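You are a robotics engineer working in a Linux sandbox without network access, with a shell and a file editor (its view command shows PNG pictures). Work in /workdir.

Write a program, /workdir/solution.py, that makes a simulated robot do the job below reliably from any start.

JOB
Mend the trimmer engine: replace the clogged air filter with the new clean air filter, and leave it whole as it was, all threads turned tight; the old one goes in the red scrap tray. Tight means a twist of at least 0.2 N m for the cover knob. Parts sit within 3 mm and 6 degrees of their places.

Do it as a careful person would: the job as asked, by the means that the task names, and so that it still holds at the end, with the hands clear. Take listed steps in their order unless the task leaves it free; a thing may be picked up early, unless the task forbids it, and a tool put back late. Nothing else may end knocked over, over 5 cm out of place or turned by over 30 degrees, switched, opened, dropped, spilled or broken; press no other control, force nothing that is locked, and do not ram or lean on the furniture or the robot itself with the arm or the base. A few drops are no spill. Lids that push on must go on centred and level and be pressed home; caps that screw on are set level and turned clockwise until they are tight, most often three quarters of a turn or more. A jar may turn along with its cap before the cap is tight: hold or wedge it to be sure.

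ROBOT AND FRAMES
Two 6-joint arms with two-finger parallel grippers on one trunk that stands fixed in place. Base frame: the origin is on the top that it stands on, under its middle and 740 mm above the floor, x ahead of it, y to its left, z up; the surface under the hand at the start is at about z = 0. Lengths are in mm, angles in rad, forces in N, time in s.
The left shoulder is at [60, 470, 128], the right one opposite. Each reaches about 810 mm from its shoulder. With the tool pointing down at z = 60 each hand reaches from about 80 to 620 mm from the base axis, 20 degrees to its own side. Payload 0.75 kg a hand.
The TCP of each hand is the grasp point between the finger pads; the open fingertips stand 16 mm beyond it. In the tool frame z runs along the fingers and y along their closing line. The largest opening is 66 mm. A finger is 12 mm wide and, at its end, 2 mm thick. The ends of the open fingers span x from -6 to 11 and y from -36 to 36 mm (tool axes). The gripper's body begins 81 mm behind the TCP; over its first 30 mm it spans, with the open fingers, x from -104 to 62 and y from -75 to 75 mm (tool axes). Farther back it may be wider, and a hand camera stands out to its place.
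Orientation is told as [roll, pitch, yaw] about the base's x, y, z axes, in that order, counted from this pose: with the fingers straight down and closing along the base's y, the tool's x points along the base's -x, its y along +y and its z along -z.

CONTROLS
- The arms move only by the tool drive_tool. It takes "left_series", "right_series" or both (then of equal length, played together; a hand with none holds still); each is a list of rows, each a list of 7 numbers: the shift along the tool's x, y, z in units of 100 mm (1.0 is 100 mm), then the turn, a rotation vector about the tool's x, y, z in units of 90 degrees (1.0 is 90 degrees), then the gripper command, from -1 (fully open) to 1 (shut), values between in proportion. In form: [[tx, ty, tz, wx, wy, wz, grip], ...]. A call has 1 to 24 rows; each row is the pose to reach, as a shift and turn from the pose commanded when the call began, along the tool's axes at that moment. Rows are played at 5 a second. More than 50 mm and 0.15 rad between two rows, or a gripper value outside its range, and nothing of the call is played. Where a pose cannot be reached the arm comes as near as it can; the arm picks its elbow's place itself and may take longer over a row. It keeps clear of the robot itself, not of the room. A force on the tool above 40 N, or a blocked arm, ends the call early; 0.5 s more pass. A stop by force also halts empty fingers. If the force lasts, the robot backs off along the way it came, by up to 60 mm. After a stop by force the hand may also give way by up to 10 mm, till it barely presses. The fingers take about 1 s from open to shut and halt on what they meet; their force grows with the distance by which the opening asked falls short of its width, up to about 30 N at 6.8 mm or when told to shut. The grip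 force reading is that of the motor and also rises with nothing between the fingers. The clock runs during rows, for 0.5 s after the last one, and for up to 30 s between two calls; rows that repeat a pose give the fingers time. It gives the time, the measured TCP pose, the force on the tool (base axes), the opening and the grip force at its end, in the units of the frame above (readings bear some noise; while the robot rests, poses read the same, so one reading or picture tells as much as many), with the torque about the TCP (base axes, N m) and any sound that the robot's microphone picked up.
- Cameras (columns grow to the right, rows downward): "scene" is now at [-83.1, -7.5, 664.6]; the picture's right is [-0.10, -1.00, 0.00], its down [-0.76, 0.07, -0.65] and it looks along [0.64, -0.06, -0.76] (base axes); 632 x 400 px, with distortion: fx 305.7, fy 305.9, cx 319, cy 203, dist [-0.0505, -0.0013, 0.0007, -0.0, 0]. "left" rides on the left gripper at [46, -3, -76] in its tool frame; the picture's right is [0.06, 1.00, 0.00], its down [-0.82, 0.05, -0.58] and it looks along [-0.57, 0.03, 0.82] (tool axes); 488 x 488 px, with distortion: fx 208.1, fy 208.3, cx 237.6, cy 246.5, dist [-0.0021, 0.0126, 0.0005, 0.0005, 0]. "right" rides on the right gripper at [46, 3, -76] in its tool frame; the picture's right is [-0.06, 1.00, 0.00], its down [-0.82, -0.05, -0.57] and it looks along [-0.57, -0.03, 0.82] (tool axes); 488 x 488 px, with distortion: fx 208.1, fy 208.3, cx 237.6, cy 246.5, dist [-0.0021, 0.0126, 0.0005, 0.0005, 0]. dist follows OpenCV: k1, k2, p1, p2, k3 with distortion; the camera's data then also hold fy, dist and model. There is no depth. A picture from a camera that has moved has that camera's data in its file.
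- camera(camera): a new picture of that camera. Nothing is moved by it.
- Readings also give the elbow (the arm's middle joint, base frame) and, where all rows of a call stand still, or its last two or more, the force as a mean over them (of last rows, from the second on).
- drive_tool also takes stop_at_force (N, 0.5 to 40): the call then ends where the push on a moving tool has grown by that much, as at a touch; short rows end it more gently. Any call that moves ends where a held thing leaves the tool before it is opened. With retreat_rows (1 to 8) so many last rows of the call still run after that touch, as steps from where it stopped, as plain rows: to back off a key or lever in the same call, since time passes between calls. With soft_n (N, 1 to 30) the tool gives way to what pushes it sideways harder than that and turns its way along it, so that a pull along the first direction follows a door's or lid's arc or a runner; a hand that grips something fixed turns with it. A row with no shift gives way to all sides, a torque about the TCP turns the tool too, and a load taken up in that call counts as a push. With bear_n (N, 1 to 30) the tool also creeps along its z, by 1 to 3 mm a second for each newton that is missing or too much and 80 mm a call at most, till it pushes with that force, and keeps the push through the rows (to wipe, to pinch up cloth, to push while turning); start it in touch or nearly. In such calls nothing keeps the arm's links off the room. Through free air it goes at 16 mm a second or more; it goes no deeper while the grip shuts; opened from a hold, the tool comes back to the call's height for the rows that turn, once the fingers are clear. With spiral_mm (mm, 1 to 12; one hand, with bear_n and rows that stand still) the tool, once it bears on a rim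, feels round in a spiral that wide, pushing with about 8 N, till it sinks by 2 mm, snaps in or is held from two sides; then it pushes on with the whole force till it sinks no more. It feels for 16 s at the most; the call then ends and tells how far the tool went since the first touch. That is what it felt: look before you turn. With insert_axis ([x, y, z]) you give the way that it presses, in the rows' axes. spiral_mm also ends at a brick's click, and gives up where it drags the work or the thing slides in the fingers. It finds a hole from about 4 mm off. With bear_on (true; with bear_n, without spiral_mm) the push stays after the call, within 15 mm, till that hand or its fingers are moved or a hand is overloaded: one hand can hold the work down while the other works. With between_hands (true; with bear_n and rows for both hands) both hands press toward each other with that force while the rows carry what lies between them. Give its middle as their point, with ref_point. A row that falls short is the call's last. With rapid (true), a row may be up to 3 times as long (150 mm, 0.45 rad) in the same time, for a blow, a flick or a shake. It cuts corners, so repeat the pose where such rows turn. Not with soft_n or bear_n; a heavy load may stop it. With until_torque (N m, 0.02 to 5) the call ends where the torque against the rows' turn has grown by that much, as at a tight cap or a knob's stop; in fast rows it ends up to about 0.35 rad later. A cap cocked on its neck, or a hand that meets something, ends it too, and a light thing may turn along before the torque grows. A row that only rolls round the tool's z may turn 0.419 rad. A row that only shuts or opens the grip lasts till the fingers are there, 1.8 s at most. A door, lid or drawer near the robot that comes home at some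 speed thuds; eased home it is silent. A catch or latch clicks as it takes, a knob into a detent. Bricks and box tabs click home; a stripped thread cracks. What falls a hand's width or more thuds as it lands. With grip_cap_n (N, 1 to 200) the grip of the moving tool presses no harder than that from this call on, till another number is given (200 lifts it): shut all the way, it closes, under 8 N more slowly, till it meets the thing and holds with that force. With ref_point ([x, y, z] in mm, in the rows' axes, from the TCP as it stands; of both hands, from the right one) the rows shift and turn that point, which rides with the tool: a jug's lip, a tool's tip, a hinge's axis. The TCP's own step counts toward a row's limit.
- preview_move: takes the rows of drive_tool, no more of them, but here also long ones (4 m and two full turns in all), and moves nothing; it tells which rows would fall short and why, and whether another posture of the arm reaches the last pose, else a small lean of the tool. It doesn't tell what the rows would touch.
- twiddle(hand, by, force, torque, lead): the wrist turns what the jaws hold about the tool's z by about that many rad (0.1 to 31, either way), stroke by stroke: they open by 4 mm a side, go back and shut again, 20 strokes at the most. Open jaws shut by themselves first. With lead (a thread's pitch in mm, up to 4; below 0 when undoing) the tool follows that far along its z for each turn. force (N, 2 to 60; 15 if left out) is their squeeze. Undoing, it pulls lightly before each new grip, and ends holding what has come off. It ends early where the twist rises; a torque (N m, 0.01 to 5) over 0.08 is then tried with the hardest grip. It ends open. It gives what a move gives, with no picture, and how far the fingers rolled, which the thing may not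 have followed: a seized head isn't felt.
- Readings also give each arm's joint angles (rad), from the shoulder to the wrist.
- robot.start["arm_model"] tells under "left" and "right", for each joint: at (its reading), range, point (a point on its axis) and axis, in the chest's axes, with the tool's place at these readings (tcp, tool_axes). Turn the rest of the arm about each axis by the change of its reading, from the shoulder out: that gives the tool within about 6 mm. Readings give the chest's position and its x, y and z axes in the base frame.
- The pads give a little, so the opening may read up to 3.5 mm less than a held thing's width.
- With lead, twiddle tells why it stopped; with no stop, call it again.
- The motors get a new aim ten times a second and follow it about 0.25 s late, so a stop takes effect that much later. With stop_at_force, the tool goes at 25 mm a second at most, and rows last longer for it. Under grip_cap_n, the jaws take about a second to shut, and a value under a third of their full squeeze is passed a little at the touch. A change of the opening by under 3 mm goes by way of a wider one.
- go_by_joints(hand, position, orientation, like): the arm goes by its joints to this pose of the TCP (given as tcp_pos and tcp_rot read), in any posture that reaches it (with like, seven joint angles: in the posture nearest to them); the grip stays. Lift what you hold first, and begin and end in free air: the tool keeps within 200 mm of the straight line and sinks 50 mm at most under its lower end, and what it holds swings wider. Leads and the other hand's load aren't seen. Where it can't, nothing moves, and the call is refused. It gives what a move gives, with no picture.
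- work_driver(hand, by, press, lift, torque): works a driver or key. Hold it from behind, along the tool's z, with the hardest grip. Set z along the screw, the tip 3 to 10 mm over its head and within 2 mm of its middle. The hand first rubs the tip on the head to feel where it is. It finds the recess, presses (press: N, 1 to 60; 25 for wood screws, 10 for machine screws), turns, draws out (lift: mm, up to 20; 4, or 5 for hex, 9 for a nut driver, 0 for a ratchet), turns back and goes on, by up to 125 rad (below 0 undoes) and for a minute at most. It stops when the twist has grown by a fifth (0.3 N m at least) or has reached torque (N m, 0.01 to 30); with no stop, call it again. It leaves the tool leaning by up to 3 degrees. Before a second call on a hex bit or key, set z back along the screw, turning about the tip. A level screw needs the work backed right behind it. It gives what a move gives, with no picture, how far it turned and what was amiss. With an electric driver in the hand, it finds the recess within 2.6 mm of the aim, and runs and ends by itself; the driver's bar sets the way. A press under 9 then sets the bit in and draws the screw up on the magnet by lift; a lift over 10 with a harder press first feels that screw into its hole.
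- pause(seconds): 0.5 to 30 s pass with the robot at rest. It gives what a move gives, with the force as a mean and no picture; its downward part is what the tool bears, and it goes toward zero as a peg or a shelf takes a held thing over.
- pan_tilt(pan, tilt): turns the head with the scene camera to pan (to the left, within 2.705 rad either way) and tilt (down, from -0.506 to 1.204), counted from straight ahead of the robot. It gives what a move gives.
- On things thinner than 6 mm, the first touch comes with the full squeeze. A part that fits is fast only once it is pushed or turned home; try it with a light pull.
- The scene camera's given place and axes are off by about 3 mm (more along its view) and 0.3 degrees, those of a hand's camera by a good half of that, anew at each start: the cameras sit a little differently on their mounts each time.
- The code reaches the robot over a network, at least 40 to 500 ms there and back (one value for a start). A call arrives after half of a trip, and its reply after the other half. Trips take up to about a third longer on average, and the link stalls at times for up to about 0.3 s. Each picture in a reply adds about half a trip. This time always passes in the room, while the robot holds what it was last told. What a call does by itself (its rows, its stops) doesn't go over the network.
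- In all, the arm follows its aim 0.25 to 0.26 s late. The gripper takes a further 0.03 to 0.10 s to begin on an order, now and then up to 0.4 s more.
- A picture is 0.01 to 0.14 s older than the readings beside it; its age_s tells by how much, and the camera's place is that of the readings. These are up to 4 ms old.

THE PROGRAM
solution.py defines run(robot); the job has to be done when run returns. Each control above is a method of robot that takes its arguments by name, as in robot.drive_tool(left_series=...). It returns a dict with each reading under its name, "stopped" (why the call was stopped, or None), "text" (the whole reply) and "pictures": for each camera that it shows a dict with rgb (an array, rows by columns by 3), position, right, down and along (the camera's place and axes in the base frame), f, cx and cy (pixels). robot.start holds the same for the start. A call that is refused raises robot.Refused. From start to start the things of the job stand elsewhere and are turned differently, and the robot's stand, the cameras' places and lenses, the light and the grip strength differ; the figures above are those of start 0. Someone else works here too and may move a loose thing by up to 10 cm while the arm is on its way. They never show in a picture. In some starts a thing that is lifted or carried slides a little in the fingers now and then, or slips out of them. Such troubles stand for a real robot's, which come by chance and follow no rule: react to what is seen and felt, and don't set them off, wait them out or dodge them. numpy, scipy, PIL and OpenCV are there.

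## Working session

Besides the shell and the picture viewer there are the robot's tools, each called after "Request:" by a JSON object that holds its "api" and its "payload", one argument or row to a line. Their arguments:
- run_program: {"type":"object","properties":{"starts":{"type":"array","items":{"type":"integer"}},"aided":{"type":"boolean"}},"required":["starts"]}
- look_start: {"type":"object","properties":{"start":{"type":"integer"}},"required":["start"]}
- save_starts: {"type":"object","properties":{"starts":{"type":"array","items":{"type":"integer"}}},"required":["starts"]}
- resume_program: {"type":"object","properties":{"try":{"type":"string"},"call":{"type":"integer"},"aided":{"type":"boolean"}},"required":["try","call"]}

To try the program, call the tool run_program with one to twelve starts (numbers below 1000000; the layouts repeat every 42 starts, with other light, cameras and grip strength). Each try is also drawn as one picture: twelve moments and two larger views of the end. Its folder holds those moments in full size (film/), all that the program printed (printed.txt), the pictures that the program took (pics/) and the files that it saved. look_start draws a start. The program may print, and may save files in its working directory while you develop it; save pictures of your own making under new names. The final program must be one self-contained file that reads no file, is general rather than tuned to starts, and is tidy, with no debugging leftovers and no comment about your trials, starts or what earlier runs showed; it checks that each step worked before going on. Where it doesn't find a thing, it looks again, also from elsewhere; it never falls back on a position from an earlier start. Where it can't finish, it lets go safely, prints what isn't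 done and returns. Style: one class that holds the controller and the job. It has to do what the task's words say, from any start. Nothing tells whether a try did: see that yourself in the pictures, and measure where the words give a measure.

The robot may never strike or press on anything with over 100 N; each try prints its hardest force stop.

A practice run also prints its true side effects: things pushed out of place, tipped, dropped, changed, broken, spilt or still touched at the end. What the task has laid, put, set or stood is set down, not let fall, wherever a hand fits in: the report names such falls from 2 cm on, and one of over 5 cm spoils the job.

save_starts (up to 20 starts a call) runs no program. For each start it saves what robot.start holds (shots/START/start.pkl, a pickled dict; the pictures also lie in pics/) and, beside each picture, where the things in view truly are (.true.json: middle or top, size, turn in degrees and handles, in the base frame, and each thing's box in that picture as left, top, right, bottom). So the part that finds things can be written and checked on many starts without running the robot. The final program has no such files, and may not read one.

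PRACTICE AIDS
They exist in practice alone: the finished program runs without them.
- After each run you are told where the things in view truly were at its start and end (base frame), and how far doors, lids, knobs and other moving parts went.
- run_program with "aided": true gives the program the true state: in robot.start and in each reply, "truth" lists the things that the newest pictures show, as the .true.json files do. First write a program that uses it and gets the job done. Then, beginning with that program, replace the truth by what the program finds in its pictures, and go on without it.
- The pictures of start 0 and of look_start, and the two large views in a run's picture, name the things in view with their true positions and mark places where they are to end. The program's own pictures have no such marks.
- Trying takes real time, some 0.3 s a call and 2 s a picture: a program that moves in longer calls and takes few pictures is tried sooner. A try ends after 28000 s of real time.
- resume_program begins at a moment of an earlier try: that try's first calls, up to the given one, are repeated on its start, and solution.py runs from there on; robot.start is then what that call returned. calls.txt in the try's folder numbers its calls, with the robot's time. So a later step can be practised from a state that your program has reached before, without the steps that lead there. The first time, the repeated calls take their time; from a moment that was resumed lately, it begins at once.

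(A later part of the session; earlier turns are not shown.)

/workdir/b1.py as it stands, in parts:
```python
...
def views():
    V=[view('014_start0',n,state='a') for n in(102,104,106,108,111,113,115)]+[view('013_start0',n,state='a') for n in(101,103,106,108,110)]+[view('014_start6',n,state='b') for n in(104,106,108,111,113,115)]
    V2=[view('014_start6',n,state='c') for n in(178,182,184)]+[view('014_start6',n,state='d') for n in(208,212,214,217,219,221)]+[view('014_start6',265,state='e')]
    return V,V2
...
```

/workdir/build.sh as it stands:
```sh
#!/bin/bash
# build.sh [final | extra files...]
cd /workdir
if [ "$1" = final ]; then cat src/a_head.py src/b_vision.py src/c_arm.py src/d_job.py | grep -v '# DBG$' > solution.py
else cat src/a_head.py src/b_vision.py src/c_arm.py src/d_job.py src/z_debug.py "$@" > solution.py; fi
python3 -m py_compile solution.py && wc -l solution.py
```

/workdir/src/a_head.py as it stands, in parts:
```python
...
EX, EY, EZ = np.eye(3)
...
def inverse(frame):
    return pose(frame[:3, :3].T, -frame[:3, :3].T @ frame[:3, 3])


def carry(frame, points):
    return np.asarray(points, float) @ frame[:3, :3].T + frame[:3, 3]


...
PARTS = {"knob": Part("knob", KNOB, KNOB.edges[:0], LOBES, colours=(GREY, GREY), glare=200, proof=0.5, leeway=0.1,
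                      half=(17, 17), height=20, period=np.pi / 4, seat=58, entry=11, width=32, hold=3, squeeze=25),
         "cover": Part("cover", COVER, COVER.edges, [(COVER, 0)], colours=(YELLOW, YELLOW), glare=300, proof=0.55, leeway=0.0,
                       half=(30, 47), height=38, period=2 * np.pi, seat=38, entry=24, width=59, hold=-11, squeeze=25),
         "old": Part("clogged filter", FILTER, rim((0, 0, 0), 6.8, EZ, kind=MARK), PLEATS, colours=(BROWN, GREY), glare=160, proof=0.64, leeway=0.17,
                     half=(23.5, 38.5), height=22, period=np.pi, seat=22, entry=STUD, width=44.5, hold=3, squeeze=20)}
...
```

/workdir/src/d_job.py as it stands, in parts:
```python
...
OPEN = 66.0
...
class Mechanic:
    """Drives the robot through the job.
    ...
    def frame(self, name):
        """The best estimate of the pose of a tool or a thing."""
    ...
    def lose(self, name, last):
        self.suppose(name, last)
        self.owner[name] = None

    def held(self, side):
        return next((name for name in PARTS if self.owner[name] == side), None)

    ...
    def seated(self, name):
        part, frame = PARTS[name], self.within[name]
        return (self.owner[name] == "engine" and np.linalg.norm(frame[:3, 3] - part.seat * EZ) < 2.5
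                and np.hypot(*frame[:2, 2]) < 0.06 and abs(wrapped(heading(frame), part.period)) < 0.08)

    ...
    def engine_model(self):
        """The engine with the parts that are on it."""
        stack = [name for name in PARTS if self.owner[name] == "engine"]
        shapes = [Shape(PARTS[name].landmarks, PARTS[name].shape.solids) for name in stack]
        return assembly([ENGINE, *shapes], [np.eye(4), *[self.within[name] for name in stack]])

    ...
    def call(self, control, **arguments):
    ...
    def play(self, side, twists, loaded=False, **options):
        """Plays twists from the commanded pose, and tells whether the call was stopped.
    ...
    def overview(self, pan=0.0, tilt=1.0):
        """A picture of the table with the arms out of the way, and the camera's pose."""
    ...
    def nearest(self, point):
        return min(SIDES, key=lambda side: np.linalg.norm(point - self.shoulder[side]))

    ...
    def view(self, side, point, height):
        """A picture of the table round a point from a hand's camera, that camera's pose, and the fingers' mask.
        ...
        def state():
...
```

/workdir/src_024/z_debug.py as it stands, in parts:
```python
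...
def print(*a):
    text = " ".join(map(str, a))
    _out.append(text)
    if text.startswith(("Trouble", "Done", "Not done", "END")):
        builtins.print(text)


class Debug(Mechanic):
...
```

View /workdir/v/a.png

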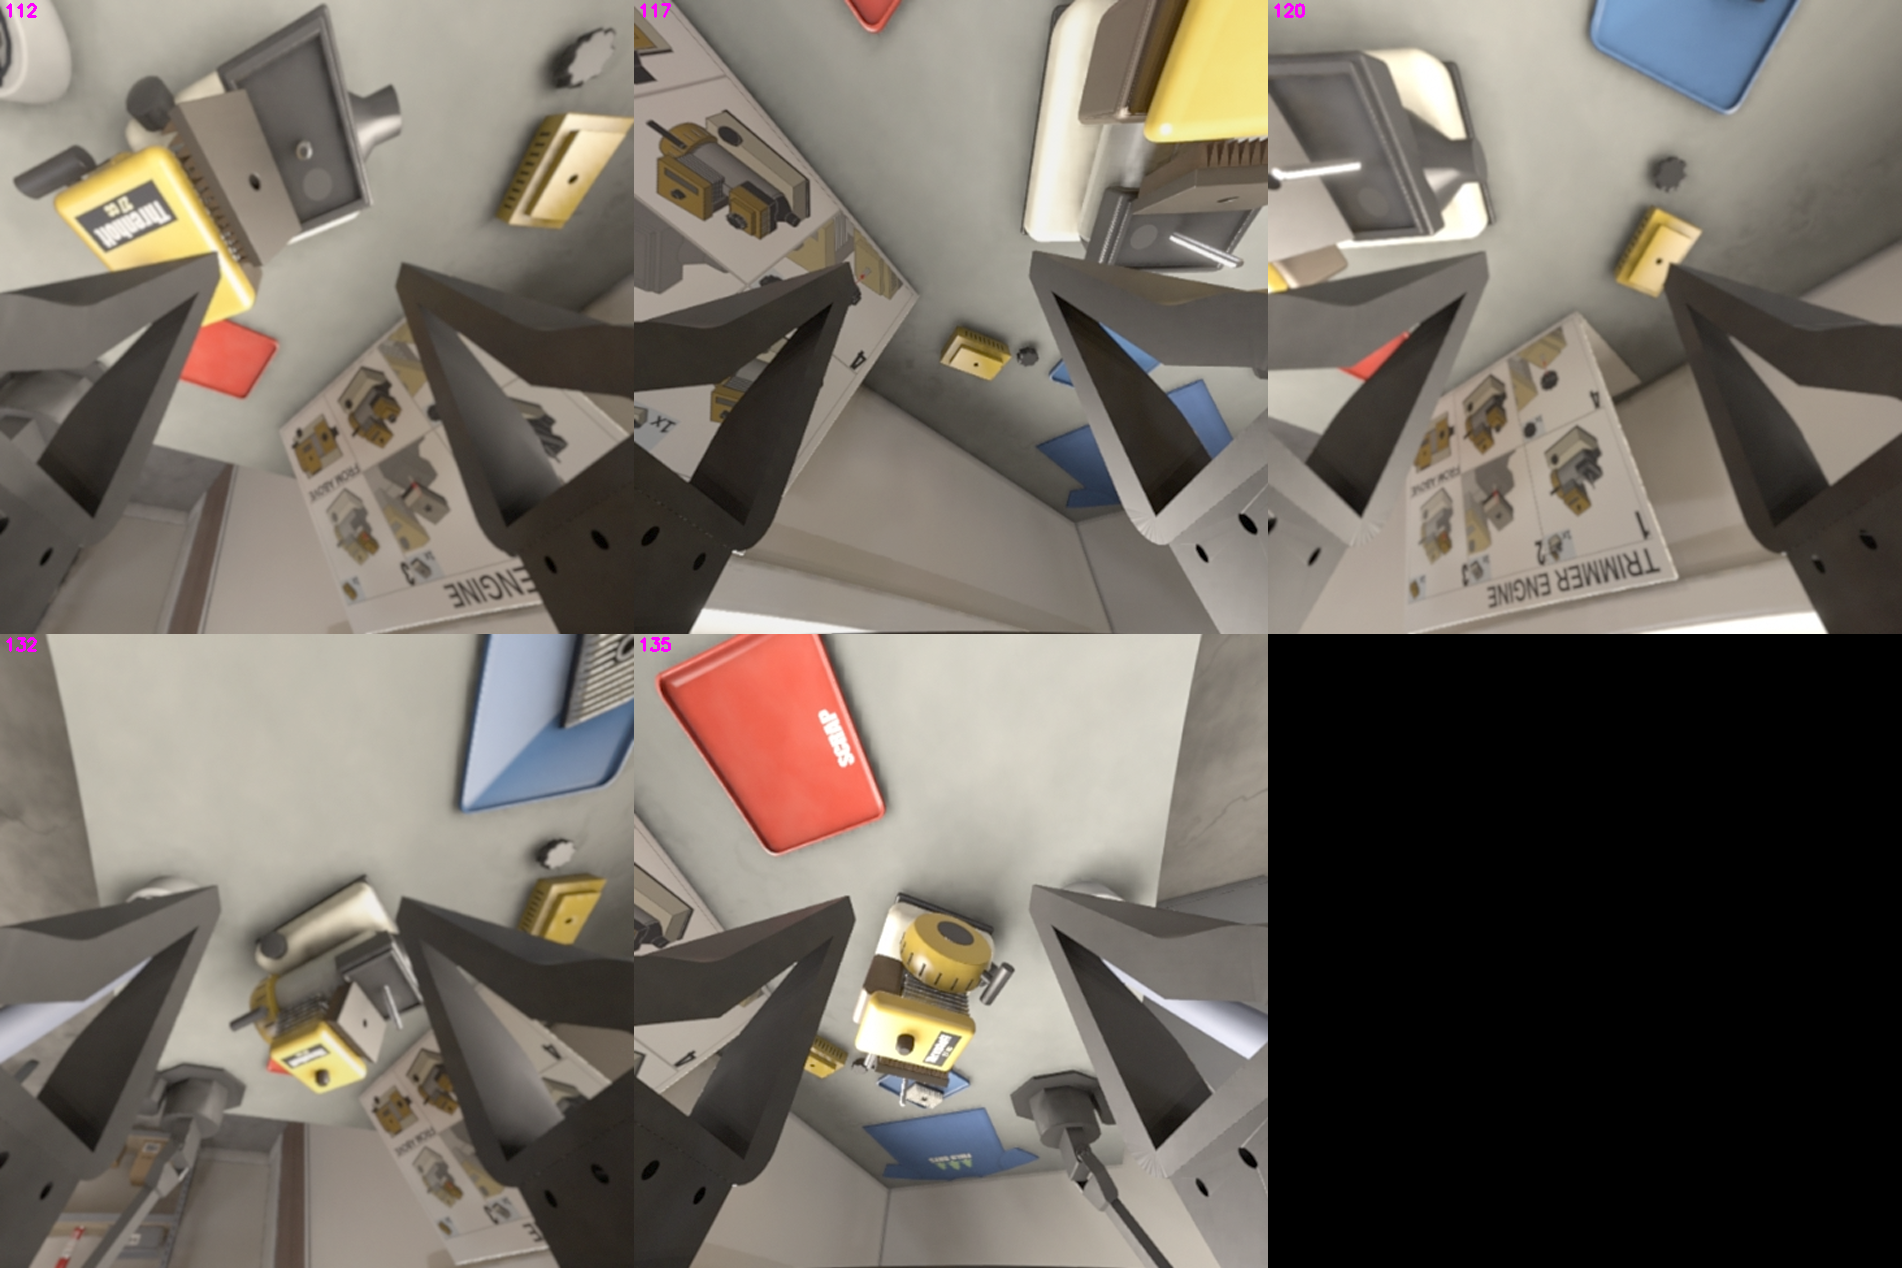

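```bash
cd /workdir; cat > src/x3.py <<'E'


# Practice only: lets parts go at random moments of a carry.
TAGS = dict(knob="cover knob", cover="filter cover", old="clogged air filter", new="clean air filter")
SHOTS, CHANCE = True, 0.9


def _lift(self, side, name):
    self.__dict__.setdefault("dice", np.random.default_rng(int(abs(self.robot.start["left_tcp_pos"][0] * 1000 + self.state[18] * 77))))
    done = self.__dict__.setdefault("dropped", set())
    phase = name, self.owner[name] == "engine" or name == "old", self.seated("new")
    self.fuse = None
    if phase not in done and self.dice.random() < CHANCE:
        self.fuse = int(self.dice.integers(8, 30) if self.owner[name] == "engine" else self.dice.integers(18, 48))
    done.add(phase)
    return _old_lift(self, side, name)


def _play(self, side, twists, loaded=False, **options):
    name = self.held(side)
    if name and self.opening[side] == 0 and getattr(self, "fuse", None) is not None:
        if self.fuse >= len(twists):
            self.fuse -= len(twists)
        else:
            k, self.fuse = self.fuse, None
            grips = [1.0] * k + 3 * [max(-1, 1 - 2 * (PARTS[name].width + 8) / OPEN)]
            rows = [[float(v) for v in (*t[:3] / 100, *t[3:] / (np.pi / 2), g)] for t, g in zip(list(twists) + 3 * [twists[-1]], grips)]
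            self.call("drive_tool", **{side + "_series": rows[:24]})
            self.slack[side] = np.zeros(6)
            self.lose(name, self.frame(name))
            self.fallen = name
            raise RuntimeError(f"the {name} was let go at {self.frame(name)[:3, 3].round()}")
    return Mechanic.play(self, side, twists, loaded, **options)


def _search(self, name):
    if getattr(self, "fallen", None) == name:
        self.fallen, truth, views = None, None, []
        engine, last = self.frame("engine"), self.frame(name)
        if SHOTS:
            points = [last[:3, 3]] + [carry(engine, p) for p in ((30, 0, 0), (30, -95, 0), (30, 105, 0))]
            for k, point in enumerate(points + [None]):
                picture, camera, mask = (*self.overview(), None) if point is None else self.view(self.nearest(point + 60 * EY), point[:2], 270)
                truth = self.truth.get(TAGS[name], truth)
                views.append(dict(n=self.n, camera=camera, mask=mask is not None and np.packbits(mask), engine=self.frame("engine")))
            self.traces.append(dict(n=-1, owner="drop", name=name, views=views, truth=truth, last=last, engine=self.frame("engine"), true_engine=self.truth.get("trimmer engine"),
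                                    obstacles=self.obstacles(), stack=tuple(self.engine_model())))
            if truth:
                print("Done drop", name, "from", carry(inverse(engine), last[:3, 3]).round(), "to", carry(inverse(engine), truth["centre"]).round()[:2], "z", truth["foot_top_z"], "tilt", truth["tilt"])
    try:
        return _old_search(self, name)
    except RuntimeError:
        self.quit = True
        raise


def _steps(self):
    steps = Mechanic.steps(self)
    return [] if getattr(self, "quit", 0) or (steps and steps[0][0] == "tighten the knob") else steps


_old_lift, _old_search = Debug.lift_off, Debug.search
Debug.lift_off, Debug.play, Debug.search, Debug.steps = _lift, _play, _search, _steps
E
./build.sh src/x3.py; python3 mock.py 0 3 19 | cut -c1-250
```

```text
1922 solution.py
Done: the clean filter is in and the knob is tight.
0 l 0.00 5.3 kL>490,210 cL>250,250 oL0.20>110,150(4s) oR0.20>259,-286 nL>274,56 cL>274,56 kL>274,56 t237 47 (28, 'right', 'old', array([103.,  57., 280.]))
Done: the clean filter is in and the knob is tight.
3 l 0.00 5.3 kL>430,290 cL>490,210 oL0.20>110,-150(4s) oR>311,-262 nL>246,96 cL>246,96 kL>246,96 t231 47 (32, 'right', 'old', array([ 110., -150.,   35.]))
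Done: the clean filter is in and the knob is tight.
19 l 0.00 5.2 kL>430,210 cL>490,150 oR0.48>266,-266 nL>251,49 cL>251,49 kL>251,49 t221 42 (38, 'left', 'new', array([269.,  71., 250.]))
```

Request:
{"api": "run_program", "payload": {
  "starts": [105,107,108,110,113,114,116,118,121,122,125,126],
  "aided": true
}}

```text
start 105: the program ran to its end; ended at 317 s after 146 calls; force stops 0; side effects: none; picture: runs/025_start105/film.png
truly, at the start (base frame, mm): trimmer engine middle [237.0, 38.0, 99.0], turned -101.0 degrees; clean air filter middle [387.0, 335.0, 15.0], turned 56.0 degrees; filter cover middle [250.0, 89.0, 157.0], turned -101.0 degrees; cover knob middle [250.0, 89.0, 186.0], turned -101.0 degrees; scrap tray top [315.0, -233.0, 4.0], turned -76.0 degrees; blue spares tray middle [408.0, 332.0, 6.0], turned -81.0 degrees; engine leaflet middle [560.0, -283.0, 133.0], turned -95.0 degrees; red scrap tray middle [315.0, -233.0, 6.0], turned -76.0 degrees
truly, at the end (base frame, mm): trimmer engine middle [241.0, 39.0, 99.0], turned -101.0 degrees; clean air filter middle [387.0, 335.0, 15.0], turned 56.0 degrees; filter cover middle [254.0, 91.0, 157.0], turned -101.0 degrees; cover knob middle [371.0, 122.0, 10.0], turned 112.0 degrees; scrap tray top [315.0, -233.0, 4.0], turned -76.0 degrees; blue spares tray middle [408.0, 332.0, 6.0], turned -81.0 degrees; red scrap tray middle [315.0, -233.0, 6.0], turned -76.0 degrees; engine leaflet middle [560.0, -283.0, 133.0], turned -95.0 degrees; blue t-shirt middle [396.0, 696.0, 2.0], its own corners (two of the hem, then the upper outer ends) [[229.0, 465.0, 2.0], [562.0, 465.0, 2.0], [648.0, 811.0, 3.0], [144.0, 811.0, 3.0]], the middle of its top edge [396.0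, 899.0, 2.0], 100% lying open
Trouble when trying to lay the knob aside: the knob was let go at [398. 143. 278.]
Done drop knob from [-76. 133. 140.] to [-51. 110.] z [0.0, 20.0] tilt 0
Trouble when trying to lay the cover aside: the cover was let go at [302. 100. 291.]
Done drop cover from [-18.  45. 153.] to [-1. -0.] z [138.0, 176.0] tilt 0
Trouble when trying to find the cover: the cover isn't to be seen
Done: the clean filter is in and the knob is tight.
END t 316.7 calls 146 cpu 72

start 107: the program ran to its end; ended at 298 s after 137 calls; force stops 0; side effects: none; picture: runs/025_start107/film.png
truly, at the start (base frame, mm): trimmer engine middle [208.0, 9.0, 99.0], turned -84.0 degrees; clean air filter middle [397.0, 310.0, 15.0], turned -149.0 degrees; filter cover middle [204.0, 62.0, 157.0], turned -84.0 degrees; cover knob middle [204.0, 62.0, 186.0], turned -84.0 degrees; scrap tray top [318.0, -243.0, 4.0], turned -76.0 degrees; blue spares tray middle [373.0, 323.0, 6.0], turned -126.0 degrees; engine leaflet middle [555.0, -314.0, 133.0], turned -94.0 degrees; red scrap tray middle [318.0, -243.0, 6.0], turned -76.0 degrees
truly, at the end (base frame, mm): trimmer engine middle [208.0, 11.0, 99.0], turned -83.0 degrees; clean air filter middle [397.0, 310.0, 15.0], turned -149.0 degrees; filter cover middle [248.0, 57.0, 163.0], turned -121.0 degrees; clogged air filter middle [204.0, 63.0, 149.0], turned -84.0 degrees; scrap tray top [318.0, -243.0, 4.0], turned -76.0 degrees; blue spares tray middle [373.0, 323.0, 6.0], turned -126.0 degrees; red scrap tray middle [318.0, -243.0, 6.0], turned -76.0 degrees; engine leaflet middle [555.0, -314.0, 133.0], turned -94.0 degrees; blue t-shirt middle [396.0, 696.0, 2.0],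 its own corners (two of the hem, then the upper outer ends) [[229.0, 465.0, 2.0], [562.0, 465.0, 2.0], [648.0, 811.0, 3.0], [144.0, 811.0, 3.0]], the middle of its top edge [396.0, 899.0, 2.0], 100% lying open
Trouble when trying to lay the knob aside: the knob was let go at [330. 113. 277.]
Done drop knob from [-34. 133. 139.] to [-27. 122.] z [0.0, 20.0] tilt 0
Trouble when trying to lay the cover aside: the cover was let go at [274.  81. 292.]
Done drop cover from [ -8.  74. 154.] to [12. 45.] z [108.0, 218.0] tilt 50
Trouble when trying to find the cover: the cover isn't to be seen
Done: the clean filter is in and the knob is tight.
END t 297.6 calls 137 cpu 72

start 108: the program ran to its end; ended at 420 s after 273 calls; force stops 0; side effects: none; picture: runs/025_start108/film.png
truly, at the start (base frame, mm): trimmer engine middle [183.0, 78.0, 99.0], turned -94.0 degrees; clean air filter middle [280.0, 304.0, 15.0], turned -163.0 degrees; filter cover middle [189.0, 130.0, 157.0], turned -94.0 degrees; cover knob middle [189.0, 130.0, 186.0], turned -94.0 degrees; scrap tray top [228.0, -178.0, 4.0], turned -102.0 degrees; blue spares tray middle [247.0, 316.0, 6.0], turned -85.0 degrees; engine leaflet middle [506.0, -283.0, 133.0], turned -85.0 degrees; red scrap tray middle [228.0, -178.0, 6.0], turned -102.0 degrees
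truly, at the end (base frame, mm): trimmer engine middle [183.0, 78.0, 99.0], turned -93.0 degrees; clean air filter middle [202.0, 341.0, 20.0], turned -134.0 degrees; filter cover middle [409.0, 268.0, 19.0], turned -180.0 degrees; cover knob middle [543.0, 418.0, 10.0], turned -34.0 degrees; clogged air filter middle [228.0, -185.0, 15.0], turned 78.0 degrees; scrap tray top [228.0, -178.0, 4.0], turned -102.0 degrees; blue spares tray middle [247.0, 316.0, 6.0], turned -85.0 degrees; engine leaflet middle [506.0, -283.0, 133.0], turned -85.0 degrees; red scrap tray middle [228.0, -178.0, 6.0], turned -102.0 degrees
Trouble when trying to lay the knob aside: the knob was let go at [429. 292. 274.]
Done drop knob from [-175.  230.  136.] to [-307.  336.] z [0.0, 20.0] tilt 0
Trouble when trying to put the clogged filter in the red tray: the old was let go at [ 86. -58. 277.]
Done drop old from [196. -94. 138.] to [ 239. -149.] z [0.0, 22.0] tilt 0
Trouble when trying to fit the clean filter: the new was let go at [188. 135. 218.]
Done drop new from [-3. -1. 80.] to [-209.    0.] z [4.0, 35.0] tilt 174
Trouble when trying to turn the clean filter over: the clean filter isn't where it was
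Trouble when trying to turn the clean filter over: the clean filter isn't where it was
Trouble when trying to turn the clean filter over: the clean filter isn't where it was
Trouble when trying to turn the clean filter over: the clean filter isn't where it was
Trouble when trying to turn the clean filter over: the clean filter isn't where it was
Not done: turn the clean filter over; fit the clean filter; fit the cover; start the knob on its thread; tighten the knob; check the red tray
END t 419.7 calls 273 cpu 78

start 110: the program ran to its end; ended at 300 s after 142 calls; force stops 0; side effects: none; picture: runs/025_start110/film.png
truly, at the start (base frame, mm): trimmer engine middle [247.0, -39.0, 99.0], turned -102.0 degrees; clean air filter middle [280.0, 211.0, 15.0], turned -58.0 degrees; filter cover middle [260.0, 13.0, 157.0], turned -102.0 degrees; cover knob middle [260.0, 13.0, 186.0], turned -102.0 degrees; scrap tray top [199.0, -314.0, 4.0], turned -61.0 degrees; engine leaflet middle [489.0, -275.0, 133.0], turned -84.0 degrees; blue spares tray middle [279.0, 251.0, 6.0], turned -56.0 degrees; red scrap tray middle [199.0, -314.0, 6.0], turned -61.0 degrees
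truly, at the end (base frame, mm): trimmer engine middle [247.0, -39.0, 99.0], turned -102.0 degrees; clean air filter middle [280.0, 211.0, 15.0], turned -58.0 degrees; filter cover middle [452.0, 260.0, 23.0], turned 21.0 degrees; cover knob middle [425.0, 311.0, 10.0], turned -41.0 degrees; clogged air filter middle [260.0, 13.0, 149.0], turned -102.0 degrees; scrap tray top [199.0, -314.0, 4.0], turned -61.0 degrees; red scrap tray middle [199.0, -314.0, 6.0], turned -61.0 degrees; engine leaflet middle [489.0, -275.0, 133.0], turned -84.0 degrees; blue spares tray middle [279.0, 251.0, 6.0], turned -56.0 degrees; blue t-shirt middle [346.0, 646.0, 2.0], its own corners (two of the hem, then the upper outer ends) [[179.0, 415.0, 2.0], [512.0, 415.0, 2.0], [598.0, 761.0, 3.0], [93.0, 761.0, 3.0]], the middle of its top edge [346.0, 849.0, 2.0], 100% lying open
Trouble when trying to lay the knob aside: the knob was let go at [431. 292. 276.]
Done drop knob from [-309.  107.  137.] to [-283.  103.] z [0.0, 20.0] tilt 0
Trouble when trying to lay the cover aside: the cover was let go at [345.  76. 286.]
Done drop cover from [-80.  68. 148.] to [-282.  132.] z [-1.0, 47.0] tilt 173
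Trouble when trying to find the cover: the cover isn't to be seen
Done: the clean filter is in and the knob is tight.
END t 300.1 calls 142 cpu 79

start 113: the program ran to its end; ended at 776 s after 479 calls; force stops 0; side effects: none; picture: runs/025_start113/film.png
truly, at the start (base frame, mm): trimmer engine middle [199.0, 57.0, 99.0], turned -102.0 degrees; clean air filter middle [349.0, 286.0, 15.0], turned -126.0 degrees; filter cover middle [212.0, 108.0, 157.0], turned -102.0 degrees; cover knob middle [212.0, 108.0, 186.0], turned -102.0 degrees; scrap tray top [272.0, -299.0, 4.0], turned -83.0 degrees; blue spares tray middle [326.0, 312.0, 6.0], turned -82.0 degrees; engine leaflet middle [518.0, -328.0, 133.0], turned -94.0 degrees; red scrap tray middle [272.0, -299.0, 6.0], turned -83.0 degrees
truly, at the end (base frame, mm): trimmer engine middle [201.0, 60.0, 99.0], turned -100.0 degrees; filter cover middle [212.0, 112.0, 157.0], turned -100.0 degrees; cover knob middle [212.0, 112.0, 191.0], turned -80.0 degrees; clogged air filter middle [271.0, -301.0, 15.0], turned 7.0 degrees; scrap tray top [272.0, -299.0, 4.0], turned -83.0 degrees; blue spares tray middle [326.0, 312.0, 6.0], turned -82.0 degrees; red scrap tray middle [272.0, -299.0, 6.0], turned -83.0 degrees; engine leaflet middle [518.0, -328.0, 133.0], turned -94.0 degrees; blue t-shirt middle [346.0, 696.0, 2.0], its own corners (two of the hem, then the upper outer ends) [[179.0, 465.0, 2.0], [512.0, 465.0, 2.0], [598.0, 811.0, 3.0], [94.0, 811.0, 3.0]], the middle of its top edge [346.0, 899.0, 2.0], 100% lying open
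Trouble when trying to lay the knob aside: the knob was let go at [470. 292.  77.]
Done drop knob from [-229.  214.  -61.] to [-221.  217.] z [0.0, 20.0] tilt 0
Trouble when trying to lay the cover aside: the cover was let go at [470. 190. 154.]
Done drop cover from [-116.  242.   16.] to [-108.  243.] z [0.0, 38.0] tilt 0
Trouble when trying to put the clogged filter in the red tray: the old was let go at [387.  14. 143.]
Done drop old from [ 72. 189.   4.] to [ 54. 168.] z [0.0, 22.0] tilt 0
Trouble when trying to fit the clean filter: the clean filter isn't where it was
Trouble when trying to fit the clean filter: the new was let go at [210. 113. 248.]
Done drop new from [  1.  -1. 109.] to [-90.  69.] z [0.0, 22.0] tilt 180
Trouble when trying to fit the cover: the cover was let go at [335. 128. 263.]
Done drop cover from [-34. 120. 125.] to [-56. 179.] z [0.0, 38.0] tilt 0
Trouble when trying to turn the cover over: the cover isn't where it was
Trouble when trying to fit the cover: the cover isn't where it was
Done: the clean filter is in and the knob is tight.
END t 775.8 calls 479 cpu 115

start 114: the program ran to its end; ended at 567 s after 390 calls; force stops 0; side effects: none; picture: runs/025_start114/film.png
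truly, at the start (base frame, mm): trimmer engine middle [211.0, 48.0, 99.0], turned -133.0 degrees; clean air filter middle [251.0, 363.0, 15.0], turned 100.0 degrees; filter cover middle [248.0, 86.0, 157.0], turned -133.0 degrees; cover knob middle [248.0, 86.0, 186.0], turned -133.0 degrees; scrap tray top [274.0, -265.0, 4.0], turned -97.0 degrees; blue spares tray middle [270.0, 338.0, 6.0], turned -73.0 degrees; red scrap tray middle [274.0, -265.0, 6.0], turned -97.0 degrees; engine leaflet middle [566.0, -286.0, 133.0], turned -95.0 degrees
truly, at the end (base frame, mm): trimmer engine middle [210.0, 50.0, 99.0], turned -132.0 degrees; filter cover middle [247.0, 88.0, 157.0], turned -131.0 degrees; cover knob middle [228.0, 80.0, 192.0], turned -62.0 degrees; clogged air filter middle [275.0, -272.0, 15.0], turned 83.0 degrees; scrap tray top [274.0, -265.0, 4.0], turned -97.0 degrees; blue spares tray middle [270.0, 338.0, 6.0], turned -73.0 degrees; red scrap tray middle [274.0, -265.0, 6.0], turned -97.0 degrees; engine leaflet middle [566.0, -286.0, 133.0], turned -95.0 degrees; blue t-shirt middle [396.0, 696.0, 2.0], its own corners (two of the hem, then the upper outer ends) [[229.0, 465.0, 2.0], [562.0, 465.0, 2.0], [648.0, 811.0, 3.0], [144.0, 811.0, 3.0]], the middle of its top edge [396.0, 899.0, 2.0], 100% lying open
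Trouble when trying to lay the knob aside: the knob was let go at [427. 292. 136.]
Done drop knob from [-271.   -4.   -2.] to [-271.   -1.] z [0.0, 20.0] tilt 0
Trouble when trying to lay the cover aside: the cover was let go at [468. 210.  99.]
Done drop cover from [-237.   87.  -39.] to [-238.   94.] z [0.0, 38.0] tilt 0
Trouble when trying to fit the clean filter: the new was let go at [247.  90. 205.]
Done drop new from [-1. -0. 67.] to [1. 0.] z [138.0, 160.0] tilt 0
Trouble when trying to fit the clean filter: the new was let go at [248.  93. 215.]
Done drop new from [-3. -1. 77.] to [1. 2.] z [138.0, 160.0] tilt 0
Trouble when trying to fit the cover: the cover was let go at [247.  88. 206.]
Done drop cover from [ 1.  1. 67.] to [1. 2.] z [138.0, 176.0] tilt 0
Trouble when trying to start the knob on its thread: the knob isn't where it was
Trouble when trying to start the knob on its thread: the knob was let go at [382. 210. 247.]
Done drop knob from [-180.   22.  108.] to [-136.   82.] z [0.0, 20.0] tilt 180
Done: the clean filter is in and the knob is tight.
END t 566.5 calls 390 cpu 89

start 116: the program ran to its end; ended at 332 s after 179 calls; force stops 0; side effects: none; picture: runs/025_start116/film.png
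truly, at the start (base frame, mm): trimmer engine middle [219.0, 37.0, 99.0], turned -49.0 degrees; clean air filter middle [333.0, 274.0, 15.0], turned 82.0 degrees; filter cover middle [186.0, 79.0, 157.0], turned -49.0 degrees; cover knob middle [186.0, 79.0, 186.0], turned -49.0 degrees; scrap tray top [317.0, -220.0, 4.0], turned -104.0 degrees; blue spares tray middle [323.0, 296.0, 6.0], turned -103.0 degrees; red scrap tray middle [317.0, -220.0, 6.0], turned -104.0 degrees; engine leaflet middle [556.0, -248.0, 133.0], turned -90.0 degrees
truly, at the end (base frame, mm): trimmer engine middle [218.0, 37.0, 99.0], turned -50.0 degrees; clean air filter middle [333.0, 274.0, 15.0], turned 82.0 degrees; filter cover middle [442.0, 247.0, 19.0], turned -4.0 degrees; cover knob middle [462.0, 177.0, 10.0], turned 57.0 degrees; clogged air filter middle [256.0, 9.0, 204.0], turned -52.0 degrees; scrap tray top [317.0, -220.0, 4.0], turned -104.0 degrees; blue spares tray middle [323.0, 296.0, 6.0], turned -103.0 degrees; red scrap tray middle [317.0, -220.0, 6.0], turned -104.0 degrees; engine leaflet middle [556.0, -248.0, 133.0], turned -90.0 degrees; blue t-shirt middle [396.0, 696.0, 2.0], its own corners (two of the hem, then the upper outer ends) [[229.0, 465.0, 2.0], [562.0, 465.0, 2.0], [648.0, 811.0, 3.0], [144.0, 811.0, 3.0]], the middle of its top edge [396.0, 899.0, 2.0], 100% lying open
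Trouble when trying to lay the knob aside: the knob was let go at [449. 291. 108.]
Done drop knob from [ 16. 337. -31.] to [110. 272.] z [0.0, 20.0] tilt 180
Trouble when trying to lay the cover aside: the cover was let go at [470. 291. 263.]
Done drop cover from [ 22. 354. 125.] to [ 37. 304.] z [0.0, 38.0] tilt 0
Trouble when trying to put the clogged filter in the red tray: the old was let go at [321. -54. 271.]
Done drop old from [189.  16. 133.] to [99.  8.] z [184.0, 225.0] tilt 15
Trouble when trying to find the clogged filter: the clogged filter isn't to be seen
Done: the clean filter is in and the knob is tight.
END t 331.7 calls 179 cpu 73

start 118: the program ran to its end; ended at 326 s after 168 calls; force stops 0; side effects: none; picture: runs/025_start118/film.png
truly, at the start (base frame, mm): trimmer engine middle [263.0, -13.0, 99.0], turned -115.0 degrees; clean air filter middle [257.0, 303.0, 15.0], turned -148.0 degrees; filter cover middle [287.0, 35.0, 157.0], turned -115.0 degrees; cover knob middle [287.0, 35.0, 186.0], turned -115.0 degrees; scrap tray top [276.0, -344.0, 4.0], turned -109.0 degrees; blue spares tray middle [237.0, 288.0, 6.0], turned -126.0 degrees; engine leaflet middle [509.0, -288.0, 133.0], turned -87.0 degrees; red scrap tray middle [276.0, -344.0, 6.0], turned -109.0 degrees
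truly, at the end (base frame, mm): trimmer engine middle [263.0, -11.0, 99.0], turned -114.0 degrees; clean air filter middle [257.0, 303.0, 15.0], turned -148.0 degrees; filter cover middle [420.0, 133.0, 19.0], turned -148.0 degrees; cover knob middle [431.0, 289.0, 10.0], turned 22.0 degrees; clogged air filter middle [287.0, 36.0, 149.0], turned -115.0 degrees; scrap tray top [276.0, -344.0, 4.0], turned -109.0 degrees; red scrap tray middle [276.0, -344.0, 6.0], turned -109.0 degrees; blue spares tray middle [237.0, 288.0, 6.0], turned -126.0 degrees; engine leaflet middle [509.0, -288.0, 133.0], turned -87.0 degrees; blue t-shirt middle [346.0, 646.0, 2.0], its own corners (two of the hem, then the upper outer ends) [[179.0, 415.0, 2.0], [512.0, 415.0, 2.0], [598.0, 761.0, 3.0], [93.0, 761.0, 3.0]], the middle of its top edge [346.0, 849.0, 2.0], 100% lying open
Trouble when trying to lay the knob aside: the knob was let go at [429. 289.  55.]
Done drop knob from [-288.   29.  -83.] to [-289.   31.] z [0.0, 20.0] tilt 0
Trouble when trying to lay the cover aside: the cover was let go at [472. 191. 257.]
Done drop cover from [-217.  106.  119.] to [-143.   83.] z [0.0, 38.0] tilt 0
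Trouble when trying to put the clogged filter in the red tray: the old was let go at [260.  47. 277.]
Done drop old from [  1. -29. 139.] to [ 0. -0.] z [138.0, 160.0] tilt 0
Trouble when trying to find the clogged filter: the clogged filter isn't to be seen
Done: the clean filter is in and the knob is tight.
END t 325.8 calls 168 cpu 72

start 121: the program ran to its end; ended at 412 s after 208 calls; force stops 0; side effects: none; picture: runs/025_start121/film.png
truly, at the start (base frame, mm): trimmer engine middle [213.0, 32.0, 99.0], turned -61.0 degrees; clean air filter middle [315.0, 390.0, 15.0], turned -90.0 degrees; filter cover middle [189.0, 79.0, 157.0], turned -61.0 degrees; cover knob middle [189.0, 79.0, 186.0], turned -61.0 degrees; scrap tray top [303.0, -234.0, 4.0], turned -70.0 degrees; blue spares tray middle [331.0, 367.0, 6.0], turned -80.0 degrees; red scrap tray middle [303.0, -234.0, 6.0], turned -70.0 degrees; engine leaflet middle [562.0, -198.0, 133.0], turned -92.0 degrees
truly, at the end (base frame, mm): trimmer engine middle [213.0, 32.0, 99.0], turned -61.0 degrees; clean air filter middle [306.0, 228.0, 41.0], turned -173.0 degrees; filter cover middle [362.0, 210.0, 19.0], turned -22.0 degrees; cover knob middle [293.0, 243.0, 16.0], turned 50.0 degrees; clogged air filter middle [298.0, -226.0, 15.0], turned -25.0 degrees; scrap tray top [303.0, -234.0, 4.0], turned -70.0 degrees; blue spares tray middle [331.0, 367.0, 6.0], turned -80.0 degrees; red scrap tray middle [303.0, -234.0, 6.0], turned -70.0 degrees; engine leaflet middle [562.0, -198.0, 133.0], turned -92.0 degrees
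Trouble when trying to lay the knob aside: the knob was let go at [388. 231. 110.]
Done drop knob from [-33. 251. -28.] to [-91. 173.] z [-6.0, 38.0] tilt 90
Trouble when trying to lay the cover aside: the cover was let go at [394. 208. 288.]
Done drop cover from [-18. 245. 150.] to [-36. 217.] z [0.0, 38.0] tilt 0
Trouble when trying to put the clogged filter in the red tray: the clogged filter has left the fingers
Trouble when trying to fit the clean filter: the new was let go at [290. 199. 244.]
Done drop new from [-60. 150. 107.] to [-77. 178.] z [27.0, 56.0] tilt 5
Trouble when trying to fit the clean filter: no hand can get at the clean filter
Trouble when trying to fit the clean filter: no hand can get at the clean filter
Trouble when trying to fit the clean filter: no hand can get at the clean filter
Trouble when trying to fit the clean filter: no hand can get at the clean filter
Not done: fit the clean filter; fit the cover; start the knob on its thread; tighten the knob; check the red tray
END t 411.4 calls 208 cpu 53

start 122: the program ran to its end; ended at 320 s after 174 calls; force stops 0; side effects: engine clogged was dropped, not set down; picture: runs/025_start122/film.png
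truly, at the start (base frame, mm): trimmer engine middle [242.0, 27.0, 99.0], turned -147.0 degrees; clean air filter middle [354.0, 270.0, 15.0], turned 36.0 degrees; filter cover middle [287.0, 54.0, 157.0], turned -147.0 degrees; cover knob middle [287.0, 54.0, 186.0], turned -147.0 degrees; scrap tray top [324.0, -210.0, 4.0], turned -102.0 degrees; blue spares tray middle [334.0, 290.0, 6.0], turned -80.0 degrees; engine leaflet middle [543.0, -246.0, 133.0], turned -88.0 degrees; red scrap tray middle [324.0, -210.0, 6.0], turned -102.0 degrees
truly, at the end (base frame, mm): trimmer engine middle [242.0, 27.0, 99.0], turned -147.0 degrees; clean air filter middle [354.0, 270.0, 15.0], turned 36.0 degrees; filter cover middle [462.0, 339.0, 19.0], turned -172.0 degrees; cover knob middle [365.0, 128.0, 10.0], turned 111.0 degrees; clogged air filter middle [256.0, 28.0, 161.0], turned 33.0 degrees; scrap tray top [324.0, -210.0, 4.0], turned -102.0 degrees; blue spares tray middle [334.0, 290.0, 6.0], turned -80.0 degrees; red scrap tray middle [324.0, -210.0, 6.0], turned -102.0 degrees; engine leaflet middle [543.0, -246.0, 133.0], turned -88.0 degrees; blue t-shirt middle [396.0, 696.0, 2.0], its own corners (two of the hem, then the upper outer ends) [[229.0, 465.0, 2.0], [562.0, 465.0, 2.0], [648.0, 811.0, 3.0], [144.0, 811.0, 3.0]], the middle of its top edge [396.0, 899.0, 2.0], 100% lying open
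Trouble when trying to lay the knob aside: the knob was let go at [394. 152. 277.]
Done drop knob from [-145.  -23.  139.] to [-108.  -19.] z [0.0, 20.0] tilt 0
Trouble when trying to lay the cover aside: the cover was let go at [490. 291. 233.]
Done drop cover from [-301.  -89.   95.] to [-304. -145.] z [0.0, 38.0] tilt 0
Trouble when trying to put the clogged filter in the red tray: the old was let go at [332. -15. 278.]
Done drop old from [ -2.  84. 139.] to [39.  6.] z [136.0, 186.0] tilt 116
Trouble when trying to find the clogged filter: the clogged filter isn't to be seen
Done: the clean filter is in and the knob is tight.
END t 319.7 calls 174 cpu 66

start 125: the program ran to its end; ended at 451 s after 241 calls; force stops 0; side effects: none; picture: runs/025_start125/film.png
truly, at the start (base frame, mm): trimmer engine middle [325.0, 47.0, 99.0], turned -90.0 degrees; clean air filter middle [176.0, 187.0, 11.0], turned 172.0 degrees; filter cover middle [328.0, 100.0, 157.0], turned -90.0 degrees; cover knob middle [328.0, 100.0, 186.0], turned -90.0 degrees; scrap tray top [220.0, -218.0, 4.0], turned -83.0 degrees; red scrap tray middle [220.0, -218.0, 6.0], turned -83.0 degrees; engine leaflet middle [525.0, -257.0, 133.0], turned -91.0 degrees; blue spares tray middle [350.0, 380.0, 6.0], turned -66.0 degrees
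truly, at the end (base frame, mm): trimmer engine middle [325.0, 48.0, 99.0], turned -90.0 degrees; filter cover middle [327.0, 100.0, 157.0], turned -90.0 degrees; cover knob middle [356.0, 160.0, 16.0], turned 142.0 degrees; clogged air filter middle [220.0, -221.0, 15.0], turned 6.0 degrees; scrap tray top [220.0, -218.0, 4.0], turned -83.0 degrees; blue spares tray middle [350.0, 380.0, 6.0], turned -66.0 degrees; red scrap tray middle [220.0, -218.0, 6.0], turned -83.0 degrees; engine leaflet middle [525.0, -257.0, 133.0], turned -91.0 degrees; blue t-shirt middle [346.0, 746.0, 2.0], its own corners (two of the hem, then the upper outer ends) [[179.0, 515.0, 2.0], [512.0, 515.0, 2.0], [598.0, 861.0, 3.0], [93.0, 861.0, 3.0]], the middle of its top edge [346.0, 949.0, 2.0], 100% lying open
Trouble when trying to lay the knob aside: the knob was let go at [394. 163. 277.]
Done drop knob from [-62.  68. 139.] to [-58.  30.] z [-6.0, 38.0] tilt 90
Trouble when trying to fit the clean filter: the new was let go at [327. 101. 215.]
Done drop new from [ 1. -0. 77.] to [ 0. -0.] z [138.0, 160.0] tilt 0
Trouble when trying to fit the cover: the cover isn't where it was
Trouble when trying to fit the cover: the cover was let go at [327. 102. 207.]
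Done drop cover from [-1. -0. 69.] to [ 1. -1.] z [138.0, 176.0] tilt 0
Trouble when trying to start the knob on its thread: no hand can get at the knob
Trouble when trying to start the knob on its thread: no hand can get at the knob
Trouble when trying to start the knob on its thread: no hand can get at the knob
Trouble when trying to start the knob on its thread: no hand can get at the knob
Trouble when trying to start the knob on its thread: no hand can get at the knob
Not done: start the knob on its thread; tighten the knob; check the red tray
END t 451.0 calls 241 cpu 60

start 126: the program ran to its end; ended at 279 s after 167 calls; force stops 0; side effects: none; picture: runs/025_start126/film.png
truly, at the start (base frame, mm): trimmer engine middle [261.0, 4.0, 99.0], turned -102.0 degrees; clean air filter middle [386.0, 312.0, 15.0], turned -69.0 degrees; filter cover middle [274.0, 56.0, 157.0], turned -102.0 degrees; cover knob middle [274.0, 56.0, 186.0], turned -102.0 degrees; scrap tray top [259.0, -286.0, 4.0], turned -83.0 degrees; blue spares tray middle [386.0, 312.0, 6.0], turned -69.0 degrees; red scrap tray middle [259.0, -286.0, 6.0], turned -83.0 degrees; engine leaflet middle [528.0, -269.0, 133.0], turned -90.0 degrees
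truly, at the end (base frame, mm): trimmer engine middle [261.0, 7.0, 99.0], turned -101.0 degrees; clean air filter middle [386.0, 312.0, 15.0], turned -69.0 degrees; filter cover middle [493.0, 180.0, 19.0], turned 44.0 degrees; cover knob middle [575.0, 238.0, 10.0], turned 138.0 degrees; clogged air filter middle [273.0, 59.0, 149.0], turned -101.0 degrees; scrap tray top [259.0, -286.0, 4.0], turned -83.0 degrees; red scrap tray middle [259.0, -286.0, 6.0], turned -83.0 degrees; blue spares tray middle [386.0, 312.0, 6.0], turned -69.0 degrees; engine leaflet middle [528.0, -269.0, 133.0], turned -90.0 degrees; blue t-shirt middle [396.0, 696.0, 2.0], its own corners (two of the hem, then the upper outer ends) [[229.0, 465.0, 2.0], [562.0, 465.0, 2.0], [648.0, 811.0, 3.0], [144.0, 811.0, 3.0]], the middle of its top edge [396.0, 899.0, 2.0], 100% lying open
Trouble when trying to lay the knob aside: the knob was let go at [351. 100. 279.]
Done drop knob from [-48.  74. 141.] to [-220.  273.] z [0.0, 20.0] tilt 180
Trouble when trying to lay the cover aside: the cover was let go at [492. 190. 181.]
Done drop cover from [-163.  195.   42.] to [-54. 213.] z [0.0, 38.0] tilt 180
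Trouble when trying to turn the cover over: the cover was let go at [491. 189.  -8.]
Done drop cover from [-163.  193. -147.] to [-155.  197.] z [0.0, 38.0] tilt 180
Trouble when trying to find the cover: the cover isn't to be seen
Done: the clean filter is in and the knob is tight.
END t 279.0 calls 167 cpu 39
```

```bash
cd /workdir; ls; wc -l src/*.py | grep -v r.py; cat build.sh
```

```text
EP.pkl
EP2.pkl
EP3.pkl
EV3.pkl
V.pkl
V2.pkl
V3.pkl
V3b.pkl
V4.pkl
V5.pkl
__pycache__
an1.py
an10.py
an11.py
an12.py
an13.py
an14.py
an2.py
an3.py
an4.py
an5.py
an6.py
an7.py
an8.py
an9.py
b1.py
b2.py
ba0.py
ba1.py
ba2.py
base.py
build.sh
bun.py
ct.py
ct2.py
data0.py
data1.py
dev.py
em.py
em2.py
em3.py
em4.py
em5.py
em6.py
em7.py
em8.py
exp1.py
exp2.py
exp3.py
exp4.py
fing.py
fing2.py
fing3.py
kd.py
kin.py
mc.py
mock.py
mock2.py
model0.py
model1.py
model2.py
mont.py
o0
o1
ov.py
par.pkl
par2.pkl
pics
poses0.pkl
res.py
runs
shots
sl.pkl
sl.py
sl2.py
sl3.py
solution.py
src
src_017
src_018
src_020
src_024
start0
t1.py
t10.py
t2.py
t3.py
t4.py
t5.py
t6.py
t7.py
t8.py
t9.py
tab.py
tr.py
v
vent.py
vis0.py
vis1.py
vis2.py
vt.py
wall.py
wall2.py
zoom.py
zz.py
   296 src/a_head.py
   291 src/b_vision.py
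   164 src/c_arm.py
   978 src/d_job.py
    25 src/x1.py
    59 src/x2.py
    63 src/x3.py
   130 src/z_debug.py
  2009 total
#!/bin/bash
# build.sh [final | extra files...]
cd /workdir
if [ "$1" = final ]; then cat src/a_head.py src/b_vision.py src/c_arm.py src/d_job.py | grep -v '# DBG$' > solution.py
else cat src/a_head.py src/b_vision.py src/c_arm.py src/d_job.py src/z_debug.py "$@" > solution.py; fi
python3 -m py_compile solution.py && wc -l solution.py
```

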